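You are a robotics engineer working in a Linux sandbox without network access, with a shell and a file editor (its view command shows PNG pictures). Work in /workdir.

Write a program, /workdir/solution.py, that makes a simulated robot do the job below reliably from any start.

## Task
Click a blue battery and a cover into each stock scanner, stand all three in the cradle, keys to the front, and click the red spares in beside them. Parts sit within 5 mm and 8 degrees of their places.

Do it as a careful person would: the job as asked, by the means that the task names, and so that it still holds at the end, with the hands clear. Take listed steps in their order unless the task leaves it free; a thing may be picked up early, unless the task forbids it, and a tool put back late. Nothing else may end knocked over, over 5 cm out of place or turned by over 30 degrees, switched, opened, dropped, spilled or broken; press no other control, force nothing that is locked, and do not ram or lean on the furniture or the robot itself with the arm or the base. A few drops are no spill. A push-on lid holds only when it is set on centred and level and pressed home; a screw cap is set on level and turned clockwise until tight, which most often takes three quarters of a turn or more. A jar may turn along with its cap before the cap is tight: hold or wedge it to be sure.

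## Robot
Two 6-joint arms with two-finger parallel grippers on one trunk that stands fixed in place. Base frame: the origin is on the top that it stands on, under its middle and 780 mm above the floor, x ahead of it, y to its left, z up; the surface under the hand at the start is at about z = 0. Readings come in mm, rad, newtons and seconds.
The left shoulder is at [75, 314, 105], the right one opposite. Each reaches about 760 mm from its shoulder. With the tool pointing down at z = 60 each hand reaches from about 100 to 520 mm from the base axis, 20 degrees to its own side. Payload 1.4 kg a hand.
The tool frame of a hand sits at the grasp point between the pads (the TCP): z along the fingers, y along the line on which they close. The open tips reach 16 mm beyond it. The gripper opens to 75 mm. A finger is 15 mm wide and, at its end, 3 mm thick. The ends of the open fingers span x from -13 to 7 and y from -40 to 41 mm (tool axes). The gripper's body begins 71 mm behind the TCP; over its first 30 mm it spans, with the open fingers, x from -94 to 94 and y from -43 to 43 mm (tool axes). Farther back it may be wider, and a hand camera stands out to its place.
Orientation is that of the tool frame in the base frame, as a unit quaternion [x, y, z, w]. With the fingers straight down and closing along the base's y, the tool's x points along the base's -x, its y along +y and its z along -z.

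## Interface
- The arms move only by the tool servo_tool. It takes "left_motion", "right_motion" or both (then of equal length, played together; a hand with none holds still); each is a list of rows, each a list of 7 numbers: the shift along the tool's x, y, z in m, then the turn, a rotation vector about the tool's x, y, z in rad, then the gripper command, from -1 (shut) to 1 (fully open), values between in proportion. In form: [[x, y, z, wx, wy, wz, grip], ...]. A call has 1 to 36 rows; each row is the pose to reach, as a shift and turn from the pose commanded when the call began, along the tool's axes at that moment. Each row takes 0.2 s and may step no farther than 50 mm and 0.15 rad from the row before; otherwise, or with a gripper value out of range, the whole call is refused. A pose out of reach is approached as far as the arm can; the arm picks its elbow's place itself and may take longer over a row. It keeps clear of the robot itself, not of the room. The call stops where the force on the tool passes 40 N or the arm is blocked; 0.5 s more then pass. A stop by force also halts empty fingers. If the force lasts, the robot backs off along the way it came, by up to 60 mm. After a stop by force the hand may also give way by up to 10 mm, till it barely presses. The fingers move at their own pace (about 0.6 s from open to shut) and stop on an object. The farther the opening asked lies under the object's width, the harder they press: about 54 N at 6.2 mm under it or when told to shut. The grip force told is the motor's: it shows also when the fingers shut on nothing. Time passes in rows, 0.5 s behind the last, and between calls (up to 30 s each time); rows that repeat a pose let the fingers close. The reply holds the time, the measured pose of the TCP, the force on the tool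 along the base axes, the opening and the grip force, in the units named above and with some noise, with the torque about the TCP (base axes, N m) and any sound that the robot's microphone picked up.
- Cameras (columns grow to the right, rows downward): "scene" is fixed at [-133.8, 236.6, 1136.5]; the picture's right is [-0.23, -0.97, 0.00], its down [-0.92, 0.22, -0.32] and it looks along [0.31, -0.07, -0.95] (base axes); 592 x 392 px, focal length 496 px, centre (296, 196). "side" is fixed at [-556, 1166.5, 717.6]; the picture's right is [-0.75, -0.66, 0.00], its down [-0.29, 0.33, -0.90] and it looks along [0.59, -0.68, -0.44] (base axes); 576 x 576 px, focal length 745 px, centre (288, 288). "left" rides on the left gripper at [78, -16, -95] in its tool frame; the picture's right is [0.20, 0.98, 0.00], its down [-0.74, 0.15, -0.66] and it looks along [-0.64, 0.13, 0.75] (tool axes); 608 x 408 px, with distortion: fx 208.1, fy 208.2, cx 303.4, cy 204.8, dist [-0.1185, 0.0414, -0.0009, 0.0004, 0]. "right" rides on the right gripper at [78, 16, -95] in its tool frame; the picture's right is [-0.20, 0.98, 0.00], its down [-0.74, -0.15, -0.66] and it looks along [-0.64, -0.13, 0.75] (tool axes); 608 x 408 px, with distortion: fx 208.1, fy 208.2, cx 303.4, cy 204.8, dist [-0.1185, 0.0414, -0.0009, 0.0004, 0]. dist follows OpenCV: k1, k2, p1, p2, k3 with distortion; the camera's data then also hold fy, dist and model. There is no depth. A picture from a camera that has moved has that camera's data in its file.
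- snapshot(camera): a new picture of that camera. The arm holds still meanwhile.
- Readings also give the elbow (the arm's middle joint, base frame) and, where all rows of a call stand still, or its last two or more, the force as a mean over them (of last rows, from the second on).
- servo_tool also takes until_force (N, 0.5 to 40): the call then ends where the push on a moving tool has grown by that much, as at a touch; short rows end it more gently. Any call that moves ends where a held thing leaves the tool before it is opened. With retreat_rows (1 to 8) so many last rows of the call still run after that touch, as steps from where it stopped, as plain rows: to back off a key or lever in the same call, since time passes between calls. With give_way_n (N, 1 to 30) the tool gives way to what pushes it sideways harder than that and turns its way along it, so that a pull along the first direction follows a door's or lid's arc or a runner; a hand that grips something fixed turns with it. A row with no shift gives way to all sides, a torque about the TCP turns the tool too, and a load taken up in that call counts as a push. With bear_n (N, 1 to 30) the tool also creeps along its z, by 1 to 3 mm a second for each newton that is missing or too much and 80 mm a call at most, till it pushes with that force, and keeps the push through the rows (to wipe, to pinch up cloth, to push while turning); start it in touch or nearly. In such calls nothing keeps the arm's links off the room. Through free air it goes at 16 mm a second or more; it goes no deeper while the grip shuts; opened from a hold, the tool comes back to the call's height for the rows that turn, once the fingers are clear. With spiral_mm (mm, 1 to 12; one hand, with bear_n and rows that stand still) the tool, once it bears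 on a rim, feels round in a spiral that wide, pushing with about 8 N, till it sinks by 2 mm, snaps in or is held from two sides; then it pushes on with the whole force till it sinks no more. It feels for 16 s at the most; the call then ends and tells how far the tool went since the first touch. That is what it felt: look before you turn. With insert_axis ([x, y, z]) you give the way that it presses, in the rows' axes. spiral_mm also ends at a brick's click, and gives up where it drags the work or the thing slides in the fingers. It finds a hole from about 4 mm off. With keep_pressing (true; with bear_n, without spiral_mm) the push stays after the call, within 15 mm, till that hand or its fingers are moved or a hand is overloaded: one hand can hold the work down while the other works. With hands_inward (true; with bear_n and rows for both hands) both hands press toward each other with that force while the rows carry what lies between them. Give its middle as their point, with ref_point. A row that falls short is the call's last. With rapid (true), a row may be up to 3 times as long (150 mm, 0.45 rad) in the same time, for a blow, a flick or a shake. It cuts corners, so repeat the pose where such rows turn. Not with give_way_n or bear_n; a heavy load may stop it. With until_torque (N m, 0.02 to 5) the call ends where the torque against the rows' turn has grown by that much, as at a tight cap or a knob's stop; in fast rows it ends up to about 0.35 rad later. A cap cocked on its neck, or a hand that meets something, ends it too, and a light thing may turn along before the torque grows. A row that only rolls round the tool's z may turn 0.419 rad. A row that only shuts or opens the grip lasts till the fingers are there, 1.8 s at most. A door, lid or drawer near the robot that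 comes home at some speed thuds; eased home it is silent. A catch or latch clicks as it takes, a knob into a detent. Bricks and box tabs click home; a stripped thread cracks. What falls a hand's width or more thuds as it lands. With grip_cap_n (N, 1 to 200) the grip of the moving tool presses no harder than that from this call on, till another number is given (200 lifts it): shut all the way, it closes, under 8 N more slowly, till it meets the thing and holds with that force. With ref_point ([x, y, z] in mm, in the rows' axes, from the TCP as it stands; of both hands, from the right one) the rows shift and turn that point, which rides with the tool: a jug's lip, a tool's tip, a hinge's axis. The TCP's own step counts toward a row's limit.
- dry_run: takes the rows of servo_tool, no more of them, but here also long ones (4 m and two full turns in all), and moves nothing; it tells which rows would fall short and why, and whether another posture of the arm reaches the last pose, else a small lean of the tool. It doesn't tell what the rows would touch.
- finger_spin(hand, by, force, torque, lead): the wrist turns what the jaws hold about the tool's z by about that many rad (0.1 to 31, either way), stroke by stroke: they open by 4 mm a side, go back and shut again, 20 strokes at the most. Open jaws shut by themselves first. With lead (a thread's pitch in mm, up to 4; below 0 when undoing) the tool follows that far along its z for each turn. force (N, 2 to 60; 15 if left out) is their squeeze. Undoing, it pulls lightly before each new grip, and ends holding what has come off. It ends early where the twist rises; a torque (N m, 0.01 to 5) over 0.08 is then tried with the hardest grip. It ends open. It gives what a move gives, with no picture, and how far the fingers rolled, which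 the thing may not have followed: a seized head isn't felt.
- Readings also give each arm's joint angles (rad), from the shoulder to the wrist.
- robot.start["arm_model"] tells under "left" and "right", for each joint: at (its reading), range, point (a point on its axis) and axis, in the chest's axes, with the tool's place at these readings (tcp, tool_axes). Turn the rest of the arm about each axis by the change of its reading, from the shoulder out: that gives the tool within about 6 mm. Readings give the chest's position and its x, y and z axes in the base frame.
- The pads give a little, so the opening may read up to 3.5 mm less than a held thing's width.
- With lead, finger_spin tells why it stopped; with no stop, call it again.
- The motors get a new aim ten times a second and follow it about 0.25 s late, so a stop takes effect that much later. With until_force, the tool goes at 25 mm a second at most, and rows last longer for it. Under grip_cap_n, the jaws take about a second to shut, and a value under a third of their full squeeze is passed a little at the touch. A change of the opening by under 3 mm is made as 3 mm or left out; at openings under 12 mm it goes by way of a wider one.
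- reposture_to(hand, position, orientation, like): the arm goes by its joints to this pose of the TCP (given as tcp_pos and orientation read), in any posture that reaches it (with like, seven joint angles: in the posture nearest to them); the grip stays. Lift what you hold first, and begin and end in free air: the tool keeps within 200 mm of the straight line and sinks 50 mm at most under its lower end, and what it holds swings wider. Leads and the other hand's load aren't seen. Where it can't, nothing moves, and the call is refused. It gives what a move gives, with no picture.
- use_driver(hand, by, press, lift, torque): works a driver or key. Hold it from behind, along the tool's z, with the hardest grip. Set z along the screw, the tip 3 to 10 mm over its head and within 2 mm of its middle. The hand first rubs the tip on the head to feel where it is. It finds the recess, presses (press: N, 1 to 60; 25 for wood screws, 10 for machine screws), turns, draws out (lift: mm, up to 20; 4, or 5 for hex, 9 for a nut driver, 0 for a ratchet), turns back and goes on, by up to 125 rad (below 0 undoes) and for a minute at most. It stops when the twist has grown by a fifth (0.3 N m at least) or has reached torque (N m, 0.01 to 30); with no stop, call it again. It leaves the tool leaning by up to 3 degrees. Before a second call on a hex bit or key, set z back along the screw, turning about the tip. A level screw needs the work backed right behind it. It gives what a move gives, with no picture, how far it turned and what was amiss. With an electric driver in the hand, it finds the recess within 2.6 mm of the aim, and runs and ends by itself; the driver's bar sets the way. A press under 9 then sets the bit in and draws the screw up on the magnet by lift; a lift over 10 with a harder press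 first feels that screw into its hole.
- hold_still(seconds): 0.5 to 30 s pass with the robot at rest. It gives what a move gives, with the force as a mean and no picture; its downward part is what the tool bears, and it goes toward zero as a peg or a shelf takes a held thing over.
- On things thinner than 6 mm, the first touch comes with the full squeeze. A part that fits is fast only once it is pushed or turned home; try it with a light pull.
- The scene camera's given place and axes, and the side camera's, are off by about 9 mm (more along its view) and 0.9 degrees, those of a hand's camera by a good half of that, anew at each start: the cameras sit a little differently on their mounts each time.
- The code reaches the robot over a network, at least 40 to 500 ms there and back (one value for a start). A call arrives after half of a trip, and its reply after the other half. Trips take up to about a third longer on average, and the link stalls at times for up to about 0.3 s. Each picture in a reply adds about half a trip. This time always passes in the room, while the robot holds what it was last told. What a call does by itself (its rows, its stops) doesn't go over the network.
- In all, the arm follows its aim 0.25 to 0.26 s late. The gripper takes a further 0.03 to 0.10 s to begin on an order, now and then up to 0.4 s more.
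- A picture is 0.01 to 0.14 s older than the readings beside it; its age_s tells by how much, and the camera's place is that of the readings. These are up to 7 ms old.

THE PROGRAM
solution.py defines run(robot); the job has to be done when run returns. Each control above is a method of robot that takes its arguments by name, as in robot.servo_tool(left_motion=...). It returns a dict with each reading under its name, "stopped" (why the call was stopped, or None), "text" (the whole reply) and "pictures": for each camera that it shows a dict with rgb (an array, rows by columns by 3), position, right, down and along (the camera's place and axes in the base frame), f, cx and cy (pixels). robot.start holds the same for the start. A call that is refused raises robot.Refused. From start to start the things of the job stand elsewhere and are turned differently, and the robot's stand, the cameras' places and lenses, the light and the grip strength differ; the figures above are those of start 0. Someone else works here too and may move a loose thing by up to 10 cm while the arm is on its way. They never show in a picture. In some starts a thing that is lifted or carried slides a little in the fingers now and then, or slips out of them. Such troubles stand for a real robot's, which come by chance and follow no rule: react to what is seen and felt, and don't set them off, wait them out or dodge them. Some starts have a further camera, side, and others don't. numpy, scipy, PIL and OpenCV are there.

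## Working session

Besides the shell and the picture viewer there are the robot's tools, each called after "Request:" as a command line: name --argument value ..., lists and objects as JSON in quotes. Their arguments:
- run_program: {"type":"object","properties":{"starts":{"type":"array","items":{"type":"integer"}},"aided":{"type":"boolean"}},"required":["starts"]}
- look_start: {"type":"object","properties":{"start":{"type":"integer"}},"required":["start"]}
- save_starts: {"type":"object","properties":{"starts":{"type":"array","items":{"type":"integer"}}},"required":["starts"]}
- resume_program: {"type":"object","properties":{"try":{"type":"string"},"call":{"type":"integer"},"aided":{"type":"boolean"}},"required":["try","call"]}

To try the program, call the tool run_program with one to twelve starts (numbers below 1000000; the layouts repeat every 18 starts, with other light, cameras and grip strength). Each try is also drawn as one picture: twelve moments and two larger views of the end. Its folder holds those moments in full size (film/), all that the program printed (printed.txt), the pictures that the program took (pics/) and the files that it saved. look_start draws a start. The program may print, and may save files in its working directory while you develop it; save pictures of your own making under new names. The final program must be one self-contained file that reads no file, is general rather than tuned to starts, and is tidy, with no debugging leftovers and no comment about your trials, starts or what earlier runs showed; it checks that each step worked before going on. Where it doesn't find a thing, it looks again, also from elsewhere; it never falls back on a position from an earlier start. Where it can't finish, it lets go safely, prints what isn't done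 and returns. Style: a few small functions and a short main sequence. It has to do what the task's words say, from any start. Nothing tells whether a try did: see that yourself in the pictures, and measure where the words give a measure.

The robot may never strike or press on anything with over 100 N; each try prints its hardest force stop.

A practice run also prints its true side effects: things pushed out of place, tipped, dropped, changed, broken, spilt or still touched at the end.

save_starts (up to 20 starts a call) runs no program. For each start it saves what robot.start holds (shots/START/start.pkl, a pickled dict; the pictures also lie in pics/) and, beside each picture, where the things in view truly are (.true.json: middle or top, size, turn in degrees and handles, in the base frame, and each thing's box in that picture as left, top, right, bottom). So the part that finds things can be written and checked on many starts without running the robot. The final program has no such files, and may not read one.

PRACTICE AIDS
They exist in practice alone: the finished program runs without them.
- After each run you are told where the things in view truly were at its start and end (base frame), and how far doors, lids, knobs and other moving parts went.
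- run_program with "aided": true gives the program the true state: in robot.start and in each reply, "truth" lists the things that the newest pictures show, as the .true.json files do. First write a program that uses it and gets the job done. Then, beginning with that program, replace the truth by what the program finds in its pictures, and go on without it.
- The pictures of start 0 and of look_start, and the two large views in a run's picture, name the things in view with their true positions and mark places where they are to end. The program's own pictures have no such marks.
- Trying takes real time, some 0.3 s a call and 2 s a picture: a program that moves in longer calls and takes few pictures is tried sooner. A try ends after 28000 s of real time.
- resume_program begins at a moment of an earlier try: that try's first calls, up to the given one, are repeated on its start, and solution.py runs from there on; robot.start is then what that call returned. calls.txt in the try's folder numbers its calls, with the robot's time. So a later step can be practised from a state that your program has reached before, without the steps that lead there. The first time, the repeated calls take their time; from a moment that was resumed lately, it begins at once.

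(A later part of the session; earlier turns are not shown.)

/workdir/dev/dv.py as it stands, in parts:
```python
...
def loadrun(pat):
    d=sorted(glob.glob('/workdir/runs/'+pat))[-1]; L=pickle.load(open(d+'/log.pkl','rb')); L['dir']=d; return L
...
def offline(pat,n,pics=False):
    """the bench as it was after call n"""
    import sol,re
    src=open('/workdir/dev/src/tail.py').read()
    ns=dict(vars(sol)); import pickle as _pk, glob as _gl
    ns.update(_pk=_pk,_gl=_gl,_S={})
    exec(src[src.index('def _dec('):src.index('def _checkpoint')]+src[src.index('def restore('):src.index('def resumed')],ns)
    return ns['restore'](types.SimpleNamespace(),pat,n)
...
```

```bash
cd /workdir/dev; cat src/p4.py; cat src/tail.py; cat mk.py
```

```text
# ---------------------------------------------------------------- handling

TIGHT, ENOUGH, PLENTY = -4, 2, 5
GRASP_HEIGHTS = {BATTERY: 25, SPARE: 27, COVER: 24}
LEANS = (0, 45, 62, 78, 92)
# Places to lay things down and to hand a scanner over, in the cradle's frame.
SPOTS = [(x, y, 0) for y in (-283, -420, -510, 310) for x in (-40, 38, -118, 135)]
HAND_OVER = hand_pose((-25, -260, 122), 90, 65) @ inv(hand_pose((15, 0, 18), 180))
BY_THE_TOP = pose((-58, 0, 10), -Y * 90 * DEG) @ hand_pose(0 * Z, 0, 20)
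# Bearing, radius and tilt of the places from which each hand looks for its parts.
LOOKOUTS = {"left": [(70, 230, 20), (52, 330, 25), (45, 300, 15), (60, 380, 20), (90, 230, 15),
                     (50, 200, 10)],
            "right": [(35, 260, 10), (15, 400, 20), (15, 300, 10), (25, 180, 0), (25, 380, 10),
                      (5, 380, 10), (45, 200, 10), (0, 230, 5), (60, 280, 10)]}


def grasps(kind, T, shifts=(0,), tilts=(0, 10, 20, 35, 42), widest=60):
    """Poses of the hand in the frame of a part that lies at T, each with its opening."""
    rest = rest_of(T)
    level = pose(kind.size * Z / 2) @ inv(rest)
    ground, top = apply(inv(level), kind.hull)[:, 2].min(), np.abs(rest[2, :3]) @ kind.size / 2
    height = ground + GRASP_HEIGHTS.get(kind, 18) if rest is RESTS[0] else max(ground + 19, top - 15)
    for tilt, shift, yaw in itertools.product(tilts, shifts, (0, 180, 90, -90)):
        grasp = level @ hand_pose((*shift * rest[:2, 0], height + abs(tilt) / 20), yaw, tilt)
        span = np.abs(grasp[:3, 1]) @ kind.size
        on_the_hump = kind.is_scanner and span < 50 and grasp[0, 3] < 35
        if span < widest and not on_the_hump:
            yield grasp, min(75, span + 11)


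def room_at(hand, boxes, kind, place, grasp, opening):
    """The room for a hand that grips a part at a place, and on the way down to it."""
    boxes = boxes + [floor(apply(place, kind.hull)[:, 2].min() - 5)]
    room = min(PLENTY, hand.room(place @ grasp, boxes, opening))
    if room < TIGHT:
        return room
    return min(room, hand.room(above(place @ grasp, 45), boxes, opening, slack=8))


def choose(bench, hand, part, options, start, goals, least=ENOUGH):
    """The first grasp and opening with about the most room at start and at a goal, if any."""
    room, best = functools.partial(room_at, hand, bench.obstacles(part), part.kind), None
    for option in options:
        at_start = room(start, *option)
        for goal in goals:
            if at_start >= least and (at_both := min(at_start, room(goal, *option))) >= least:
                best, least = option, at_both + 1
        if least > PLENTY:
            break
    return best


def cramped(bench, hand, part, T):
    return not choose(bench, hand, part, grasps(part.kind, T), T, [T])


def roomiest(bench, hand, goals):
    """The first of the goals where the hand has enough room to set its load, else the best."""
    boxes, best, most = bench.obstacles(), None, TIGHT - 1
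    for goal in goals:
        room = room_at(hand, boxes, hand.load.kind, goal, inv(hand.load.in_hand), hand.span + 11)
        if room > most:
            best, most = goal, room
        if most >= ENOUGH:
            break
    return best


def is_free(bench, part, place, margin, *but):
    points = np.vstack([part.kind.hull, part.kind.hull * (.66, 0, 1)])
    return distance(apply(place, points), bench.obstacles(part, *but)).min() > margin


def free_places(bench, part, lean):
    """Poses to set a part down in: flat, or leaning so that it tips onto its underside."""
    places = (bench.frame @ flat(spot, yaw) for spot in SPOTS for yaw in range(-90, 270, 30))
    free = itertools.islice((place for place in places if is_free(bench, part, place, 12)), 40)
    pivots = [(axis, np.cross(axis, Z) * part.kind.size / 2) for axis in (X, -X, Y, -Y)]
    return [place @ pose(pivot, axis * lean * DEG) @ pose(-pivot)
            for place in free for axis, pivot in pivots[:4 if lean else 1]]


def approach(bench, hand, part, target, opening):
    """Hover over a pose in a part's frame; false if the part turns out to have been moved."""
    planned = part.pose
    bench.go(hand, above(part.pose @ target, 45))
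    hand.grip(opening)
    for height in (25, 21):
        if height == 25 or not bench.track(hand, part):
            bench.locate(hand, part)
        if max(gap(planned, part.pose)) > 12:
            return False
        hand.settle(above(part.pose @ target, height))
    return True


def take(bench, hand, part, grasp, opening):
    """Pick a part up; false if that has to be planned anew."""
    say('take', hand.side, part.kind.name, six(grasp), opening)  # dev
    if not approach(bench, hand, part, grasp, opening):
        return False
    for _ in range(2):
        hand.line(part.pose @ grasp, until_force=12)
        if gap(hand.tool, part.pose @ grasp)[0] < 9:
            break
    else:
        raise Trouble(f"the fingers do not get round the {part.kind.name}")
    hand.settle(part.pose @ grasp)
    say('grasp', part.kind.name, six(inv(part.pose @ grasp) @ hand.tool))  # dev
    hand.hold(part, part.pose)
    hand.grip(0)
    hand.view()
    hand.shift(35 * Z)
    hand.view()
    return True


def let_go(bench, hand, leaning=False):
    """Open the fingers and draw them clear."""
    part, opening, hand.load = hand.load, max(hand.span, hand.value("width")) + 12, None
    bench.place(part, hand.tool @ part.in_hand)
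    hand.grip(min(75, opening))
    hand.line(hand.tool @ pose(-70 * Z) if leaning else pose(50 * Z) @ hand.tool)


def put(bench, hand, places):
    """Set the load down in one of the free places; false if the hand has room in none."""
    part, place = hand.load, roomiest(bench, hand, places)
    if place is None:
        return False
    bench.go(hand, pose(45 * Z) @ place @ inv(part.in_hand))
    hand.view()
    hand.settle(pose(28 * Z) @ place @ inv(part.in_hand))
    hand.line(pose(-16 * Z) @ place @ inv(part.in_hand), until_force=8)
    say('put', xyzw(place), place[2, :3] * 100, six(inv(place) @ hand.tool @ part.in_hand))  # dev
    part.lost = place[2, 2] < .9
    let_go(bench, hand, leaning=part.lost)
    if not part.lost:
        bench.locate(hand, part)
    return True


def set_down(bench, hand):
    if not any(put(bench, hand, free_places(bench, hand.load, lean)) for lean in LEANS):
        raise NoRoom(f"there is no room to set the {hand.load.kind.name} down")


def lay_anew(bench, first, part, suits, least):
    """Either hand lays a part in a place that suits, or tips it back toward its underside."""
    shifts = (0, 45, -45) if part.kind.is_scanner else (0,)
    options = list(grasps(part.kind, part.pose, shifts, (0, 20, 40, -20, -40), 72))
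    hands = [hand for hand in (first, bench.other(first)) if not hand.load
             and choose(bench, hand, part, options, part.pose, [part.pose], least)]
    tilt = np.arccos(np.clip(part.pose[2, 2], -1, 1)) / DEG
    for lean in (lean for lean in LEANS if hands and lean < max(1, tilt - 8)):
        places = [place for place in free_places(bench, part, lean) if lean or suits(place)]
        for hand in hands:
            if option := choose(bench, hand, part, options, part.pose, places, least):
                say('lay anew', hand.side, lean, len(places))  # dev
                if take(bench, hand, part, *option) and not put(bench, hand, places):
                    set_down(bench, hand)
                return True
    return False


def pull_out(bench, hand, part):
    """Slide an empty scanner, by the fingertips in its well, to where the fingers have room."""
    if part.kind is not EMPTY or part.pose[2, 2] < .97 or not cramped(bench, hand, part, part.pose):
        return False
    for length, slant in itertools.product((-90, 90, -150, 150), (.35, -.35, 0)):
        way = length * np.array([1, slant, 0])
        tips, end = SEAT + np.sign(way) * (12, 5, 0), part.pose @ pose(way)
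        touches = [(hand_pose(tips, yaw, tilt) @ pose(turn=X * roll * DEG) @ pose(-16 * Z), 0)
                   for roll, tilt, yaw in itertools.product((0, 15, -15), (0, 15, 30), (0, 180))]
        if (all(is_free(bench, part, T, ENOUGH) for T in (end, part.pose @ pose(way / 2)))
                and not cramped(bench, hand, part, end)
                and (touch := choose(bench, hand, part, touches, part.pose, [end]))):
            break
    else:
        return False
    say('pull', way, six(touch[0]))  # dev
    hand.grip(30)
    if approach(bench, hand, part, touch[0], 30):
        hand.grip(0)
        hand.line(pose(-8 * Z) @ part.pose @ touch[0], until_force=5)
        start = hand.tool[:3, 3]
        hand.shift(part.pose[:3, :3] @ way, stride=6, bear_n=2)
        say('pull end', six(inv(part.pose) @ hand.tool @ inv(touch[0])))  # dev
        bench.place(part, pose(hand.tool[:3, 3] - start) @ part.pose)
        hand.shift(60 * Z)
        hand.grip(65)
        bench.locate(hand, part)
    return True


def pick(bench, hand, part, goals, shifts=(0,)):
    """Pick a part up so that it can be set at a goal; lay it anew or pull it out if need be."""
    def plan(T, least=ENOUGH):
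        return rest_of(T) is RESTS[0] and choose(
            bench, hand, part, grasps(part.kind, T, shifts), T, goals, least)

    for _ in range(8):
        if hand.load:
            return
        if part.lost:
            bench.search(part)
        for least in (ENOUGH, TIGHT):
            if option := plan(part.pose, least):
                take(bench, hand, part, *option)
            if option or pull_out(bench, hand, part) or lay_anew(bench, hand, part, plan, least):
                break
        else:
            break
    raise Trouble(f"the {part.kind.name} cannot be picked up")


def handiest(bench, hand, kind, near):
    """The part of a kind to deal with next: the held one, a fallen one, else a free one near by."""
    def waiting():
        return [part for part in bench.all(kind) if not (part.laid_out and kind is EMPTY)]

    def rank(part):
        return (part.vain_searches, not (part.lost or part.astray),
                cramped(bench, hand, part, part.pose), norm((part.pose - near)[:2, 3]))

    if hand.load:
        return hand.load
    if all(part.vain_searches for part in waiting()):
        known = sum(not part.lost for part in bench.all(kind))
        bench.survey(hand, {kind: known + 1}, LOOKOUTS[hand.side])
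    if not waiting():
        raise Trouble(f"no {kind.name} is to be seen")
    part = min(waiting(), key=rank)
    if part.lost:
        bench.search(part)
    return part


def lower(bench, hand, host, seat, heights):
    """Bring the load over a seat of host by sight and set it in; returns how high it stays."""
    def over(height):
        return pose(height * Z) @ host.pose @ seat @ inv(hand.load.in_hand)

    if host.lost:
        bench.search(host)
    for _ in range(3):
        planned = host.pose
        bench.go(hand, over(heights[0]))
        bench.locate(hand, host)
        if max(gap(planned, host.pose)) < 15:
            break
    for height in heights[1:-1]:
        hand.settle(over(height), .6)
        bench.track(hand, host)
        true_offset(host, hand, seat)  # dev
    hand.settle(over(heights[-1]), .6)
    say('over', six(inv(host.pose @ seat) @ hand.tool @ hand.load.in_hand))  # dev
    hand.line(over(-6), until_force=6)
    say('touch', six(inv(host.pose @ seat) @ hand.tool @ hand.load.in_hand))  # dev
    if (hand.tool - over(0))[2, 3] > 2.5:
        hand.bear(8, 4, spiral_mm=4)
        say('spiral', six(inv(host.pose @ seat) @ hand.tool @ hand.load.in_hand))  # dev
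    return (hand.tool - over(0))[2, 3]


def click_in(bench, hand, host, seat):
    """Press the load home on a seat of host and let go; false, with it in hand, if no click."""
    part, clicks, pressed = hand.load, hand.clicks, 6
    goal = roomiest(bench, hand, part.kind.alike(host.pose @ seat))
    if goal is None:
        say('no room at seat')  # dev
        return False
    seat = inv(host.pose) @ goal
    lower(bench, hand, host, seat, (80, 45, 20, 9, 8))
    for force in (14, 22, 30):
        if hand.clicks == clicks and force == 22:
            hand.bear(10, 4, spiral_mm=3)
            say('spiral', six(inv(host.pose @ seat) @ hand.tool @ hand.load.in_hand))  # dev
        if hand.clicks == clicks:
            hand.bear(pressed := force, 12)
            say('pressed', six(inv(host.pose @ seat) @ hand.tool @ hand.load.in_hand))  # dev
    hand.shift(.45 * pressed * Z)
    print(part.kind.name, part.pose[:2, 3].round(), 'on', bench.parts.index(host), hand.clicks > clicks, pressed)  # dev
    if hand.clicks == clicks:
        hand.shift(45 * Z)
        return False
    let_go(bench, hand)
    part.share = 0
    return True


def recover(bench, afresh):
    """After a trouble: note what was dropped, lift the hands; afresh, set their loads down too."""
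    for hand in bench.hands:
        if hand.load and not hand.holding:
            say('DROP', hand.side, hand.load.kind.name, hand.load.kind.middle(hand.tool @ hand.load.in_hand))  # dev
            hand.load.lost = True
            let_go(bench, hand)
        elif hand.tool[2, 3] < 90:
            hand.shift((90 - hand.tool[2, 3]) * Z)
        if hand.load and afresh:
            set_down(bench, hand)


# ---------------------------------------------------------------- the job

def explore(bench):
    """Find the parts, the cradle and the card behind it."""
    left, right = bench.hands
    bench.survey(left, {EMPTY: 3}, LOOKOUTS["left"][:2])
    bench.survey(left, {CRADLE: 1, CARD: 1},
                 [(-20, 180, 10), (0, 200, 15), (-40, 200, 10), (20, 180, 10), (-10, 160, 20)])
    if not (bench.all(CRADLE) and bench.all(CARD)):
        raise Trouble("the cradle and the card are not both to be seen")
    bench.frame = bench.cradle.pose
    bench.survey(left, {EMPTY: 3}, LOOKOUTS["left"][2:])
    bench.look_out(right, 66, 380, 25, [CRADLE])
    bench.survey(right, {BATTERY: 3, SPARE: 2, COVER: 3}, LOOKOUTS["right"])
    bench.frame = bench.cradle.pose
    for part in bench.parts: say('MAP', part.kind.name, xyzw(part.pose), '%.2f' % part.share)  # dev


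def lay_out(bench, to_go):
    """The left hand brings a scanner to where both hands reach it."""
    scanner = handiest(bench, bench.left, EMPTY, bench.left.base)
    spots = [bench.frame @ flat(spot, -90) for spot in SPOTS[:4]]
    spots = [spot for spot in spots if is_free(bench, scanner, spot, ENOUGH, *bench.all(CARD))]
    pick(bench, bench.left, scanner, spots[:to_go], (0, -20, 20))
    if not put(bench, bench.left, spots[:to_go]):
        raise NoRoom("there is no room to lay the scanner out")
    scanner.laid_out = True


def fit(bench, kind, before, after):
    """The right hand clicks a part into a scanner, trying one scanner after the other."""
    hosts = list(RANDOM.permutation(bench.all(before)))
    if not hosts:
        raise Trouble(f"no {before.name} is to be seen")
    part = handiest(bench, bench.right, kind, bench.right.base)
    pick(bench, bench.right, part, kind.alike(hosts[0].pose @ pose(SEAT)))
    for host in hosts:
        if click_in(bench, bench.right, host, pose(SEAT)):
            host.kind = after
            return
    raise Trouble(f"the {kind.name} does not click")


def hand_over(bench, scanner):
    """The right hand raises a scanner upright; the left takes its top, from the keys' side."""
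    (left, right), goal = bench.hands, bench.frame @ HAND_OVER
    pick(bench, right, scanner, [goal], (15, 30))
    bench.go(right, goal @ inv(scanner.in_hand))
    right.view()
    held = right.tool @ scanner.in_hand
    left.grip(75)
    bench.go(left, held @ BY_THE_TOP @ pose(-80 * Z), alone=False)
    for back, doubt in ((45, 10), (25, 3), (0, 3), (0, 3)):
        sight = left.view().find(CLOSED, inv(left.camera) @ held, np.repeat((doubt, doubt / 3), 3))
        say('keys %.2f' % sight.share, six(inv(held) @ left.camera @ sight.pose))  # dev
        if sight.share < .6:
            break
        held = left.camera @ sight.pose
        left.settle(held @ BY_THE_TOP @ pose(-back * Z))
    if sight.share < .6 or not 45 < left.grip(0) < 58:
        left.grip(75)
        left.line(left.tool @ pose(-60 * Z))
        raise Trouble("the left hand does not get hold of the scanner")
    right.load = None
    left.hold(scanner, held)
    right.grip(75)
    right.line(right.tool @ pose(-50 * Z))
    bench.park(right)


def stand(bench, pocket):
    """Stand a scanner in a pocket of the cradle, keys to the front."""
    left, seat = bench.left, pose(pocket + 43 * Z, Y * 90 * DEG) @ pose(-10.25 * Z)
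    scanner = left.load or handiest(bench, bench.right, CLOSED, bench.frame @ HAND_OVER)
    if scanner.in_hand is None and rest_of(scanner.pose) is not RESTS[0] and (option := choose(
            bench, left, scanner, grasps(CLOSED, scanner.pose, (-55,)), scanner.pose,
            [bench.cradle.pose @ seat])):
        take(bench, left, scanner, *option)
    if not left.load:
        hand_over(bench, scanner)
    left.view()
    if lower(bench, left, bench.cradle, seat, (55, 42, 38)) > 6:
        left.shift(50 * Z)
        raise Trouble("the scanner does not go into its pocket")
    let_go(bench, left)
    sight = left.view().find(CLOSED, inv(left.camera) @ bench.cradle.pose @ seat, (3,) * 6)  # dev
    say('stood %.2f %d' % (sight.share, sight.support), six(inv(bench.cradle.pose @ seat) @ left.camera @ sight.pose))  # dev
    scanner.share = 0
    bench.in_cradle.append((CLOSED, seat))


def add_spare(bench):
    """The right hand clicks a spare into a free bay of the cradle."""
    bays = [pose(bay) for bay in BAYS
            if all(gap(pose(bay), seat)[0] > 1 for _, seat in bench.in_cradle)]
    spare = handiest(bench, bench.right, SPARE, bench.right.base)
    pick(bench, bench.right, spare, [T for bay in bays for T in SPARE.alike(bench.cradle.pose @ bay)])
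    for bay in bays:
        if click_in(bench, bench.right, bench.cradle, bay):
            bench.in_cradle.append((SPARE, bay))
            return
    raise Trouble("the red spare does not click")


def clear_away(bench):
    """Set down what the hands still hold and take them clear of the work."""
    for hand in bench.hands:
        with contextlib.suppress(NoRoom):
            recover(bench, afresh=True)
        if hand.load:
            hand.shift(-hand.tool[2, 3] * Z, until_force=8)
            let_go(bench, hand)
        bench.park(hand)


def attempt(bench, step, *details):
    """Try a step till it works; false if it never does."""
    for failures in range(9):
        try:
            if failures:
                recover(bench, afresh=failures % 3 == 0)
            say('STEP', step.__name__)  # dev
            step(bench, *details)
            return True
        except (Trouble, bench.left.robot.Refused) as trouble:
            say('TROUBLE', trouble)  # dev
            print(f"{step.__name__}: {trouble}")
    return False


def run(robot):
    bench = Bench(robot)
    steps = ([(explore,)] + [(lay_out, to_go) for to_go in (3, 2, 1)]
             + [(fit, BATTERY, EMPTY, LOADED)] * 3 + [(fit, COVER, LOADED, CLOSED)] * 3
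             + [(stand, pocket) for pocket in POCKETS] + [(add_spare,)] * 2)
    bench, steps = resumed(robot, bench, steps)  # dev
    while steps and attempt(bench, *steps[0]):
        steps.pop(0)
        bench.left_to_do = len(steps)  # dev
    attempt(bench, clear_away)
    print("Not done: " + ", ".join(step[0].__name__ for step in steps) if steps else "All done.")


# ================= dev instrumentation
import pickle as _pk, time as _tm, traceback as _tb
np.set_printoptions(suppress=True, precision=1, linewidth=220)
_LOG = []; _OUT = open('dev.txt', 'w'); _S = dict(n=0, truth=[], pic=None)
def say(*a):
    print('[%d]' % _S['n'], *a, file=_OUT, flush=True)
class _Proxy:
    def __init__(s, robot):
        s._r = robot; s.start = robot.start; s.Refused = robot.Refused; _S['truth'] = robot.start.get('truth') or []
    def __getattr__(s, name):
        def call(**kw):
            _checkpoint(); _S['n'] += 1
            r = getattr(s._r, name)(**kw)
            if name == 'snapshot':
                _S['pic'] = (_S['n'], kw['camera'])
                if r.get('truth'): _S['truth'] = r['truth']
                if r.get('heard'): say('   heard in snapshot', r['heard'])
                _LOG.append(dict(n=_S['n'], name=name, kw=kw, truth=r.get('truth'), pic={k: v for k, v in r['pictures'][kw['camera']].items() if k != 'rgb'}))
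            else:
                _LOG.append(dict(n=_S['n'], name=name, kw=kw, r={k: v for k, v in r.items() if k not in ('pictures', 'truth')}))
                extra = [l for l in r['text'].split('\n') if not l.startswith(('time_s', 'left_', 'right_', 'chest', 'left joints', 'right joints', 'stops so far'))]
                extra = [l.replace('the force on the tool changed by as much as was asked; the commanded pose now lies on the row\'s line, as far along as the tool got', 'TOUCH') for l in extra]
                opts = {k: v for k, v in kw.items() if 'motion' not in k and k != 'insert_axis'}
                h = 'left' if 'left_motion' in kw else 'right'
                if extra or r.get('stopped') or opts:
                    say('   ', h, 't=%.0f' % r['time_s'], opts, 'p', r[h + '_tcp_pos'], 'F', r[h + '_ft_force'], 'w', r[h + '_width'], '|', ' / '.join(extra)[:400])
            return r
        return call
def six(T): return motion(T) * (1, 1, 1, 1 / DEG, 1 / DEG, 1 / DEG)
def xyzw(T): return np.r_[T[:3, 3], heading(T[:3, 0])]
def truth(*keys):
    return [(t['name'][-7:], t['centre'], t.get('yaw'), t.get('tilt')) for t in _S['truth'] if any(k in t['name'] for k in keys) and 'cradle' not in t['name']]
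_NAMES = {'blue': 'scanner battery', 'red': 'spare battery', 'cover': 'battery cover', 'cradle': 'scanner cradle'}
def true_of(kind, T):
    name = _NAMES.get(kind.name.split()[0], 'stock scanner'); c = apply(T, [kind.size * Z / 2])[0]
    ts = [t for t in _S['truth'] if t['name'] == name]
    return min(ts, key=lambda t: norm(np.array(t['centre']) - c)) if ts else None
def true_offset(host, hand, seat):
    L = hand.tool @ hand.load.in_hand; a, b = true_of(host.kind, host.pose), true_of(hand.load.kind, L)
    if not (a and b): return
    yaw = a['yaw'] + 90; yaw += 180 * round((heading(host.pose[:3, 0]) - yaw) / 180)
    H = flat((*a['centre'][:2], a['foot_top_z'][0]), yaw); h = 25 if hand.load.kind is CLOSED else hand.load.kind.size[2]
    est = apply(inv(host.pose) @ L, [h / 2 * Z])[0]; true = apply(inv(H), [b['centre']])[0]
    say('TRUE', hand.load.kind.name, 'true-est', true - est, 'tilt', b.get('tilt'), 'dyaw %.0f' % ((b['yaw'] - a['yaw'] + 45) % 90 - 45), 'est', six(inv(host.pose @ seat) @ L))
_fit = View.fit
def _logged_fit(self, edges, T, spread):
    out = _fit(self, edges, T, spread)
    name, look = next(((k, i) for k, v in globals().items() if isinstance(v, Kind) for i, e in enumerate(v.looks) if e is edges), (None, 0))
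    if name or out.share > 0:
        _LOG.append(dict(n=_S['n'], name='fit', pic=_S['pic'], kind=name, look=look, edges=None if name else edges, T0=T, spread=spread, T=out.pose, cov=out.covariance, share=out.share))
    return out
View.fit = _logged_fit
_view = Hand.view
def _logged_view(self):
    v = _view(self)
    _LOG.append(dict(n=_S['n'], name='view', side=self.side, tool=self.tool, mount=self.mount, errors=self.errors.copy(), reply={k: x for k, x in self.reply.items() if k not in ('pictures', 'truth')}))
    return v
Hand.view = _logged_view
import copy as _cp, glob as _gl
_STATES = {}; _init = Bench.__init__
def _bench_init(self, robot):
    _init(self, robot); _S['bench'] = self
Bench.__init__ = _bench_init
def _enc(v, b):
    if isinstance(v, Kind): return ('KIND', next(k for k, x in globals().items() if x is v))
    if isinstance(v, Part): return ('PART', b.parts.index(v)) if v in b.parts else None
    if isinstance(v, Arm): return ('HAND', b.hands.index(v))
    if isinstance(v, (list, tuple)): return [_enc(x, b) for x in v]
    if isinstance(v, np.ndarray): return np.float32(v) if v.size > 999 else v.copy()
    if isinstance(v, dict): return {k: _enc(x, b) for k, x in v.items() if k not in ('pictures', 'truth')}
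    return v
def _dec(v, b):
    if isinstance(v, tuple) and len(v) == 2 and isinstance(v[0], str): return {'KIND': globals(), 'PART': b.parts, 'HAND': b.hands}[v[0]][v[1]]
    if isinstance(v, list): return [_dec(x, b) for x in v]
    if isinstance(v, np.ndarray) and v.dtype == np.float32: return np.float64(v)
    return v
def _checkpoint():
    b = _S.get('bench')
    if b is None: return
    skip = ('robot', 'finger_pictures', 'hands', 'parts', 'left', 'right', 'twists', 'limits', 'pivots', 'axes', 'zero', 'home', 'other', 'bench')
    d = lambda o: {k: _enc(v, b) for k, v in vars(o).items() if k not in skip}
    _STATES[_S['n']] = dict(bench=d(b), hands=[d(h) for h in b.hands], parts=[d(p) for p in b.parts])
def restore(robot, pattern, n):
    L = _pk.load(open(sorted(_gl.glob('/workdir/runs/' + pattern + '/log.pkl'))[-1], 'rb')); st = L['states'][n]
    robot.start = _S['start'] = L['start']; _S['n'] = n
    b = Bench(robot); b.parts += [Part(None, None) for _ in st['parts']]
    for o, d in zip([b, *b.hands, *b.parts], [st['bench'], *st['hands'], *st['parts']]):
        vars(o).update({k: _dec(v, b) for k, v in d.items()})
    for h in b.hands: h.finger_pictures = [None] * 99
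    return b
def resumed(robot, bench, steps):
    if not RESUME: return bench, steps
    b = restore(robot, *RESUME)
    return b, steps[-getattr(b, 'left_to_do', len(steps)):]
_main = run
def run(robot):
    t0 = _tm.process_time()
    try:
        _main(_Proxy(robot))
    except BaseException:
        say(_tb.format_exc()); print(_tb.format_exc()[-600:])
    finally:
        say('cpu', _tm.process_time() - t0)
        _checkpoint(); st = dict(_S.get('start') or robot.start)
        st['pictures'] = {k: {a: x for a, x in p.items() if a != 'rgb'} for k, p in st.get('pictures', {}).items()}
        _pk.dump(dict(start=st, log=_LOG, states=_STATES), open('log.pkl', 'wb'))
import sys,re
def load(parts=('p1','p2','p3','p4')):
    src=''.join(open(f'/workdir/dev/src/{p}.py').read() for p in parts)
    open('/workdir/dev/sol.py','w').write(src+"\ndef say(*a): pass\ndef true_of(*a): pass\ndef six(T): return motion(T) * (1, 1, 1, 1 / DEG, 1 / DEG, 1 / DEG)\ndef xyzw(T): return np.r_[T[:3, 3], heading(T[:3, 0])]\n"); return src
if __name__=='__main__':
    src=load(); a=sys.argv[1:]
    if a==['final']: src=''.join(l for l in src.splitlines(True) if not l.rstrip().endswith('# dev'))
    else: src+=open('/workdir/dev/src/tail.py').read()+'RESUME = %r\n'%((a[0]+'*',int(a[1])) if a else None,)
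    if len(a)>2: src+=open('/workdir/dev/'+a[2]).read()
    open('/workdir/solution.py','w').write(src)
```

```bash
cd /workdir; ls runs | tail -8; grep -v "^\[[0-9]*\]   obs" runs/025_start9/dev.txt | cut -c1-230 | head -120
```

```text
024_start8
024_start9
025_start0
025_start10
025_start11
025_start2
025_start8
025_start9
[0] STEP explore
[2]  note empty scanner 0.78 [216.5 596.    6.  140.9]
[4]  note empty scanner 0.83 [438.  520.3   5.7  -1.5]
[4]  note empty scanner 0.81 [431.3 603.7  -2.4  -7.4]
[4]  note empty scanner 0.81 [223.4 588.4   6.2 139.3]
[6]  note cradle 0.92 [235.9 262.9   6.6  -1.9]
[6]  note card 1.00 [319.9 266.1   6.   -1.5]
[6]  note card 0.70 [324.5 426.7   5.5  -1.6]
[9]  note cradle 0.87 [249.  251.9  -4.1  -0.1]
[11]  note blue battery 1.00 [ 227.5 -162.2    8.2    2.8]
[11]  note blue battery 1.00 [ 327.2 -148.2    7.2  101.2]
[11]  note blue battery 1.00 [ 238.5 -234.3    8.  -116.4]
[11]  note red spare 1.00 [ 391.4 -164.9    8.  -176. ]
[11]  note red spare 0.94 [ 314.5 -242.2    5.4  177.6]
[11]  note cover 0.87 [ 383.8 -240.5    5.   -81.8]
[11]  note cover 0.70 [ 484.2 -242.2    3.5    0.8]
[13]  note red spare 0.85 [ 396.2 -154.2    2.9    5.6]
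[13]  note cover 0.93 [ 477.7 -167.6    8.5   -1.4]
[13]  note cover 0.79 [ 482.1 -247.1    8.    -0.4]
[13] MAP empty scanner [222.5 592.7   6.4 142.8] 0.81
[13] MAP empty scanner [432.4 525.9   3.5   1.6] 0.83
[13] MAP empty scanner [429.5 626.1   3.5  -3.8] 0.81
[13] MAP cradle [250.8 269.2   9.6   0.6] 0.92
[13] MAP card [323.4 268.7   6.3   0.5] 1.00
[13] MAP blue battery [ 232.5 -160.1    6.7    2.9] 1.00
[13] MAP blue battery [ 328.9 -143.4    7.2  101.6] 1.00
[13] MAP blue battery [ 241.7 -230.8    6.3 -116.4] 1.00
[13] MAP red spare [ 395.9 -159.9    7.2 -174.8] 1.00
[13] MAP red spare [ 317.4 -240.3    5.5  177.7] 0.94
[13] MAP cover [ 387.  -242.9    6.   -81.5] 0.87
[13] MAP cover [ 485.1 -246.1    5.5    0.2] 0.79
[13] MAP cover [ 481.8 -162.9    6.7   -0.2] 0.93
[13] STEP lay_out
[13] take left empty scanner [  0.   0.  18.   0. 180.   0.] 65.0
[17] locate empty scanner 0.98 172
[21] track empty scanner 0.96
[24]     left t=74 {'until_force': 12} p [214.4, 594.9, 29.0] F [-0.1, -0.4, 1.0] w 65.0 | 
[25] grasp empty scanner [ 0.2  0.7  0.1 -0.3 -0.1  0.2]
[27] inhand empty scanner 0.88 108 [ 0.   1.   0.4  0.   0.  -0.1] 0.88 108 [ 0.   1.1  0.4  0.1  0.  -0.1]
[29] inhand empty scanner 0.83 90 [-0.1  1.   0.6 -0.1  0.1 -0.1] 0.85 92 [-0.2  1.   0.6 -0.1  0.2 -0.1]
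[32] inhand empty scanner 0.87 107 [-0.   1.   0.3 -0.   0.2 -0.1] 0.79 99 [-0.   1.   0.3  0.   0.2 -0.1]
[35]     left t=98 {'until_force': 8} p [215.7, -10.8, 30.2] F [-1.0, 2.0, 0.0] w 53.6 | stopped in row 3 (left hand): TOUCH
[35] put [213.6 -14.2   9.6 -89.4] [  0.   0. 100.] [ 0.4 -0.1 -1.  -0.2 -0.1 -0.1]
[38] locate empty scanner 0.98 174
[38] STEP lay_out
[38] take left empty scanner [  0.    0.   18.5   0.  170.    0. ] 65.00000000000001
[42] locate empty scanner 1.00 162
[48] track empty scanner 0.85
[54]     left t=126 {'until_force': 12} p [425.2, 631.9, 27.5] F [1.9, 1.2, 3.8] w 65.5 | 
[57] grasp empty scanner [ 0.1  0.1 -0.5 -0.   0.   0.2]
[59] inhand empty scanner 0.75 106 [-0.4  0.2  1.3 -0.7  0.4  0.2] 0.73 104 [-0.5  0.1  1.3 -0.8  0.4  0.2]
[61] inhand empty scanner 0.75 106 [-0.4  0.1  1.3 -0.8  0.3  0.1] 0.73 104 [-0.4  0.   1.3 -1.   0.4  0.1]
[62]     left t=143 {} p [420.6, 630.9, 83.4] F [-2.2, -2.0, -2.1] w 53.6 | left hand out of reach, approached as far as the arm can: row 7 (row 7: joint 4 at its end (1 is at the shoulder); short by 9.0 mm and 0.0 rad)
[63]     left t=144 {} p [423.0, 630.8, 83.5] F [-1.9, -1.1, -1.4] w 53.6 | left hand out of reach, approached as far as the arm can: row 1 (row 1: joint 4 at its end (1 is at the shoulder); short by 22.0 mm and 0.035 rad)
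[64] inhand empty scanner 0.73 104 [-0.4  0.2  1.2 -0.6  0.4  0.1] 0.73 102 [-0.4  0.1  1.2 -0.8  0.4  0.1]
[65]     left t=150 {} p [363.6, 211.3, 74.4] F [0.4, 0.3, -1.3] w 53.6 | the left wrist leant on something, up to 24 N / hardest press of base, trunk or arm so far: 45 N / stopped in row 25 (left hand): the arm was blocked (forea
[65] TROUBLE the left arm was stopped: stopped in row 25 (left hand): the arm was blocked (forearm on something outside); the commanded pose is now the measured one
[66]     left t=151 {} p [360.5, 214.6, 89.1] F [1.1, 1.6, -3.1] w 53.6 | hardest press of base, trunk or arm so far: 45 N
[66] STEP lay_out
[67]     left t=153 {} p [360.3, 205.3, 96.0] F [1.1, 1.1, 0.0] w 53.6 | the left wrist leant on something, up to 29 N / hardest press of base, trunk or arm so far: 45 N / stopped in row 5 (left hand): the arm was blocked (forearm
[67] TROUBLE the left arm was stopped: stopped in row 5 (left hand): the arm was blocked (forearm on something outside); the commanded pose is now the measured one
[67] STEP lay_out
[68]     left t=154 {} p [364.6, 189.6, 104.4] F [-1.0, 3.7, 0.6] w 53.6 | the left wrist leant on something, up to 31 N / hardest press of base, trunk or arm so far: 45 N / stopped in row 5 (left hand): the arm was blocked (forea
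[68] TROUBLE the left arm was stopped: stopped in row 5 (left hand): the arm was blocked (forearm on something outside); the commanded pose is now the measured one
[69]     left t=156 {} p [363.9, 178.4, 112.0] F [-0.1, 2.6, 0.1] w 53.6 | the left wrist leant on something, up to 27 N / hardest press of base, trunk or arm so far: 46 N / stopped in row 5 (left hand): the arm was blocked (forea
[69] TROUBLE the left arm was stopped: stopped in row 5 (left hand): the arm was blocked (forearm on something outside); the commanded pose is now the measured one
[69] STEP lay_out
[70]     left t=157 {} p [371.4, 165.3, 121.3] F [-0.2, 2.9, 0.5] w 53.6 | the left forearm leant on something, up to 25 N / hardest press of base, trunk or arm so far: 46 N / stopped in row 5 (left hand): the arm was blocked (for
[70] TROUBLE the left arm was stopped: stopped in row 5 (left hand): the arm was blocked (forearm on something outside); the commanded pose is now the measured one
[70] STEP lay_out
[71]     left t=159 {} p [368.8, 158.7, 127.8] F [0.1, 1.4, -0.4] w 53.6 | the left wrist leant on something, up to 29 N / hardest press of base, trunk or arm so far: 46 N / stopped in row 5 (left hand): the force on the tool pass
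[71] TROUBLE the left arm was stopped: stopped in row 5 (left hand): the force on the tool passed its limit at 49 N (the readings are from after the stop); the commanded pose is now the measured one
[72]     left t=160 {} p [359.9, 158.8, 135.6] F [0.3, 1.5, -0.7] w 53.6 | the left wrist leant on something, up to 22 N / hardest press of base, trunk or arm so far: 46 N / stopped in row 5 (left hand): the force on the tool pass
[72] TROUBLE the left arm was stopped: stopped in row 5 (left hand): the force on the tool passed its limit at 47 N (the readings are from after the stop); the commanded pose is now the measured one
[72] STEP lay_out
[73]     left t=162 {} p [359.7, 157.3, 143.7] F [-0.3, 3.7, 2.1] w 53.6 | the left wrist leant on something, up to 22 N / hardest press of base, trunk or arm so far: 46 N / stopped in row 5 (left hand): the force on the tool pass
[73] TROUBLE the left arm was stopped: stopped in row 5 (left hand): the force on the tool passed its limit at 48 N (the readings are from after the stop); the commanded pose is now the measured one
[73] STEP lay_out
[74]     left t=163 {} p [358.5, 156.9, 149.6] F [0.2, 1.9, 0.1] w 53.6 | the left forearm leant on something, up to 25 N / hardest press of base, trunk or arm so far: 46 N / stopped in row 5 (left hand): the force on the tool pas
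[74] TROUBLE the left arm was stopped: stopped in row 5 (left hand): the force on the tool passed its limit at 48 N (the readings are from after the stop); the commanded pose is now the measured one
[74] STEP clear_away
[75]     left t=165 {} p [350.0, 157.8, 156.2] F [0.0, 3.3, 0.7] w 53.6 | the left forearm leant on something, up to 26 N / hardest press of base, trunk or arm so far: 46 N / stopped in row 5 (left hand): the force on the tool pas
[75] TROUBLE the left arm was stopped: stopped in row 5 (left hand): the force on the tool passed its limit at 49 N (the readings are from after the stop); the commanded pose is now the measured one
[75] STEP clear_away
[76]     left t=166 {} p [349.7, 159.0, 157.6] F [-0.6, 1.5, -2.2] w 53.6 | the left forearm leant on something, up to 32 N / hardest press of base, trunk or arm so far: 46 N / stopped in row 3 (left hand): the arm was blocked (ha
[76] TROUBLE the left arm was stopped: stopped in row 3 (left hand): the arm was blocked (hand on something outside); the commanded pose is now the measured one
[76] STEP clear_away
[77]     left t=167 {} p [343.8, 159.8, 162.3] F [-0.7, 1.9, -1.1] w 53.6 | the left wrist leant on something, up to 28 N / hardest press of base, trunk or arm so far: 46 N / stopped in row 5 (left hand): the arm was blocked (hand
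[77] TROUBLE the left arm was stopped: stopped in row 5 (left hand): the arm was blocked (hand on something outside); the commanded pose is now the measured one
[78]     left t=169 {} p [333.9, 161.4, 168.0] F [-0.5, 5.6, 1.0] w 53.6 | the left wrist leant on something, up to 22 N / hardest press of base, trunk or arm so far: 46 N / stopped in row 5 (left hand): the arm was blocked (forea
[78] TROUBLE the left arm was stopped: stopped in row 5 (left hand): the arm was blocked (forearm on something outside); the commanded pose is now the measured one
[78] STEP clear_away
[79]     left t=170 {} p [329.4, 162.3, 170.5] F [0.6, 1.0, 0.2] w 53.6 | the left wrist leant on something, up to 41 N / hardest press of base, trunk or arm so far: 46 N / stopped in row 4 (left hand): the arm was blocked (forear
[79] TROUBLE the left arm was stopped: stopped in row 4 (left hand): the arm was blocked (forearm on something outside); the commanded pose is now the measured one
[79] STEP clear_away
[80]     left t=172 {} p [328.5, 162.9, 172.6] F [-0.5, 1.9, -1.0] w 53.6 | the left forearm leant on something, up to 25 N / hardest press of base, trunk or arm so far: 46 N / stopped in row 3 (left hand): the arm was blocked (fo
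[80] TROUBLE the left arm was stopped: stopped in row 3 (left hand): the arm was blocked (forearm on something outside); the commanded pose is now the measured one
[81]     left t=173 {} p [326.6, 164.2, 172.9] F [0.0, 0.6, -1.1] w 53.6 | the left forearm leant on something, up to 21 N / hardest press of base, trunk or arm so far: 46 N / stopped in row 3 (left hand): the arm was blocked (han
[81] TROUBLE the left arm was stopped: stopped in row 3 (left hand): the arm was blocked (hand on something outside); the commanded pose is now the measured one
[81] STEP clear_away
[82]     left t=174 {} p [321.4, 165.3, 175.1] F [-0.2, 2.1, -0.6] w 53.6 | the left wrist leant on something, up to 12 N / hardest press of base, trunk or arm so far: 46 N / stopped in row 4 (left hand): the arm was blocked (fore
[82] TROUBLE the left arm was stopped: stopped in row 4 (left hand): the arm was blocked (forearm on something outside); the commanded pose is now the measured one
[82] STEP clear_away
[83]     left t=176 {} p [318.0, 167.5, 175.5] F [-0.4, 1.6, -1.1] w 53.6 | the left wrist leant on something, up to 21 N / hardest press of base, trunk or arm so far: 46 N / stopped in row 3 (left hand): the arm was blocked (hand
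[83] TROUBLE the left arm was stopped: stopped in row 3 (left hand): the arm was blocked (hand on something outside); the commanded pose is now the measured one
[83] cpu 40.924136274999995
```

```bash
cd /workdir/dev; cat dv.py; cat t36.py; cat tr.py
```

```text
import mk; mk.load()
from sol import *
import vis0,pickle,time,types
from vis0 import sheet
np.set_printoptions(suppress=True,precision=2,linewidth=200)
UPRIGHT=CLOSED
KIND={'stock scanner':EMPTY,'scanner battery':BATTERY,'spare battery':SPARE,'battery cover':COVER,'scanner cradle':CRADLE}
def tp(t): return flat((t['centre'][0],t['centre'][1],t['foot_top_z'][0]),t['yaw']+90)
def overlay(v,items,s=2,gain=1.5,raw=None):
    im=cv2.resize(np.clip((v.image if raw is None else raw)*gain,0,255).astype(np.uint8),None,fx=s,fy=s,interpolation=cv2.INTER_CUBIC)
    h=cv2.resize(v.hidden,None,fx=s,fy=s)>.5; im[h^cv2.erode(h.astype(np.uint8),np.ones((3,3))).astype(bool)]=(255,0,255)
    for (e,T),col in zip(items,[(0,255,0),(255,60,60),(0,200,255),(255,255,255)]*9):
        for u in (v.lay_out(e,T)[1]+.5)*s-.5: cv2.circle(im,tuple(np.round(u*16).astype(int)),14,col,-1,cv2.LINE_AA,4)
    return im
import glob,json
from PIL import Image
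def loadrun(pat):
    d=sorted(glob.glob('/workdir/runs/'+pat))[-1]; L=pickle.load(open(d+'/log.pkl','rb')); L['dir']=d; return L
def getview(L,n):
    e=next(e for e in L['log'] if e['n']==n and e['name']=='snapshot'); cam=e['kw']['camera']
    p=dict(e['pic'],rgb=np.array(Image.open(sorted((f for f in glob.glob(L['dir']+'/pics/*.png') if '/000_' not in f),key=lambda f:int(f.split('/')[-1].split('_')[0]))[snaps(L).index(n)-len(snaps(L))]).convert('RGB')))
    v=View(p); v.raw=p['rgb']; v.truth=e['truth']
    w=next((x for x in L['log'] if x['n']==n and x['name']=='view'),None)
    if w:
        v.tool,v.mount,v.side,v.info=w['tool'],w['mount'],w['side'],w
        for s in gripper_solids(w['reply'][cam+'_width']): v.hide(apply(inv(v.mount),s))
    return v
def snaps(L): return [e['n'] for e in L['log'] if e['name']=='snapshot']
def offline(pat,n,pics=False):
    """the bench as it was after call n"""
    import sol,re
    src=open('/workdir/dev/src/tail.py').read()
    ns=dict(vars(sol)); import pickle as _pk, glob as _gl
    ns.update(_pk=_pk,_gl=_gl,_S={})
    exec(src[src.index('def _dec('):src.index('def _checkpoint')]+src[src.index('def restore('):src.index('def resumed')],ns)
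    return ns['restore'](types.SimpleNamespace(),pat,n)
def why(b,hand,target,opening,*but):
    j,miss=hand.solve(target,reserve=.09); bx=b.obstacles(*but)[1:]
    c=[hand.clearance(j,[x],opening) for x in bx]; k=int(np.argmin(c))
    return 'miss %.1f'%miss,j.round(2),'room %.1f'%c[k],bx[k][0][:3,3].round(),bx[k][1]
from dv import *
import sys
L=loadrun(sys.argv[1]); a,b=map(int,sys.argv[2:4])
for e in L['log']:
    if a<=e['n']<=b and e['name']=='servo_tool':
        h='left' if 'left_motion' in e['kw'] else 'right'; r=e['r']
        print(e['n'],h[0],len(e['kw'][h+'_motion']),'t %.0f'%r['time_s'],r[h+'_tcp_pos'],'w',r[h+'_width'],r[h+'_grip_force'],'F',r[h+'_ft_force'],r.get('heard') or '',(r['stopped'] or '')[:60])
# truth at snapshots:  tr.py RUN from to key
from dv import *
import sys
L=loadrun(sys.argv[1]); a,b=map(int,sys.argv[2:4]); last=None
for e in L['log']:
    if e['name']=='snapshot' and a<=e['n']<=b and e['truth']:
        cur=[(t['name'][:2]+t['name'][-3:],*[int(x) for x in t['centre']],t.get('yaw'),t.get('tilt')) for t in e['truth'] if any(k in t['name'] for k in sys.argv[4:])]
        print(e['n'],*[c for c in cur if not last or c not in last]); last=cur
```

```bash
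cd /workdir/dev; cat > /tmp/a.py <<'E'
from dv import *
L=loadrun('025_start9')
for e in L['log']:
    if e['name']=='servo_tool' and e['n'] in (60,62,63,65):
        r=e['r']; print(e['n'],len(e['kw']['left_motion']),r['stopped']); print([l for l in r['text'].split('\n') if not l.startswith(('right','chest'))]); print({k:v for k,v in r.items() if k not in('text',) and not k.startswith(('right','left','chest'))})
        if e['n']==62: print(np.array(e['kw']['left_motion'])[:12]*[1000,1000,1000,57,57,57,1])
b=offline('025_start9',61); h=b.left; print(h.limits, h.joints, h.offsets)
E
PYTHONPATH=. timeout 100 python3 /tmp/a.py; cd ..; grep -h "out of reach" runs/02[45]*/dev.txt | cut -c1-260 | head -30
```

```text
[438]     left t=722 {} p [251.3, 402.2, 244.3] F [0.2, 0.3, -0.5] w 65.8 | left hand out of reach, approached as far as the arm can: row 4 (row 4: joint 4 at its end (1 is at the shoulder); short by 13.0 mm and 0.0 rad)
[559]     left t=971 {} p [242.4, 301.1, 273.1] F [0.6, -0.2, -1.2] w 65.8 | left hand out of reach, approached as far as the arm can: row 2 (row 2: joint 4 at its end (1 is at the shoulder); short by 13.0 mm and 0.0 rad)
[94]     left t=232 {} p [366.6, 633.0, 92.5] F [2.2, 1.8, 0.2] w 65.8 | left hand out of reach, approached as far as the arm can: row 3 (row 3: joint 4 at its end (1 is at the shoulder); short by 8.0 mm and 0.0 rad)
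[62]     left t=143 {} p [420.6, 630.9, 83.4] F [-2.2, -2.0, -2.1] w 53.6 | left hand out of reach, approached as far as the arm can: row 7 (row 7: joint 4 at its end (1 is at the shoulder); short by 9.0 mm and 0.0 rad)
[63]     left t=144 {} p [423.0, 630.8, 83.5] F [-1.9, -1.1, -1.4] w 53.6 | left hand out of reach, approached as far as the arm can: row 1 (row 1: joint 4 at its end (1 is at the shoulder); short by 22.0 mm and 0.035 rad)Traceback (most recent call last):
  File "/tmp/a.py", line 1, in <module>
    from dv import *
  File "/workdir/dev/dv.py", line 2, in <module>
    from sol import *
  File "/workdir/dev/sol.py", line 11, in <module>
    import cv2
ModuleNotFoundError: No module named 'cv2'
```

```bash
cd /workdir; grep -n "DROP\|TROUBLE\|STEP\|FOUND\|take \|lay anew\|put \|stood\|keys\|passed its limit\|blocked" runs/025_start0/dev.txt | cut -c1-200 | sed -n '30,140p'
```

```text
368:[436] DROP left scanner with cover [250.5 408.  150.1]
370:[438] STEP stand
441:[463] TROUBLE the scanner with cover cannot be found
442:[463] STEP stand
443:[463] take right scanner with cover [  15.    0.   18. -180.    0.    0.] 65.00000000000003
453:[478] TROUBLE the scanner with cover is not in the fingers
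454:[478] DROP right scanner with cover [235.6  30.5 127.9]
455:[480] STEP stand
471:[485] FOUND scanner with cover [186.3  62.7  22.4] [ 1.3 46.2 88.7] {'name': 'stock scanner', 'centre': [177.0, 64.0, 24.0], 'size': [54.0, 150.0, 25.0], 'yaw': -172.0, 'tilt': 28, 'foot_top_z': [
472:[485] lay anew right 0 19
473:[485] take right scanner with cover [ -45.    0.   18. -180.    0.    0.] 65.00000000000003
480:[503]     right t=895 {} p [173.2, 107.7, 31.8] F [-1.1, 1.1, 4.7] w 57.4 | stopped in row 1 (right hand): the force on the tool passed its limit at 40 N (the readings are from after the stop); th
485:[514] put [208.8 -10.2   7.8 -89.8] [  0.   0. 100.] [-3.4 11.8  0.7  2.3  0.6  0.6]
488:[517] take right scanner with cover [  15.    0.   18. -180.    0.    0.] 65.00000000000003
498:[541] keys 1.00 [ 0.4 -2.1  0.8 -0.4 -1.2 -0.3]
499:[545] keys 1.00 [ 0.3  1.8  0.2 -0.1 -0.1  0.1]
500:[548] keys 0.96 [ 0.4 -0.6  0.8  0.   0.1 -0.1]
501:[550] keys 0.93 [ 0.4 -0.1  0.3  0.  -0.1  0. ]
504:[557] TROUBLE the scanner with cover is not in the fingers
505:[557] DROP left scanner with cover [254.6 302.7 206.9]
507:[559] STEP stand
522:[564] FOUND scanner with cover [316.9 353.   19. ] [  0.3 -48.8  87.3] {'name': 'stock scanner', 'centre': [314.0, 349.0, 24.0], 'size': [54.0, 150.0, 25.0], 'yaw': 179.0, 'tilt': 27, 'foot_top_z'
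523:[564] TROUBLE the scanner with cover cannot be picked up
524:[564] STEP stand
525:[564] TROUBLE the scanner with cover cannot be picked up
526:[564] STEP stand
527:[564] TROUBLE the scanner with cover cannot be picked up
528:[564] STEP stand
529:[564] TROUBLE the scanner with cover cannot be picked up
530:[564] STEP stand
531:[564] TROUBLE the scanner with cover cannot be picked up
532:[564] STEP clear_away
```

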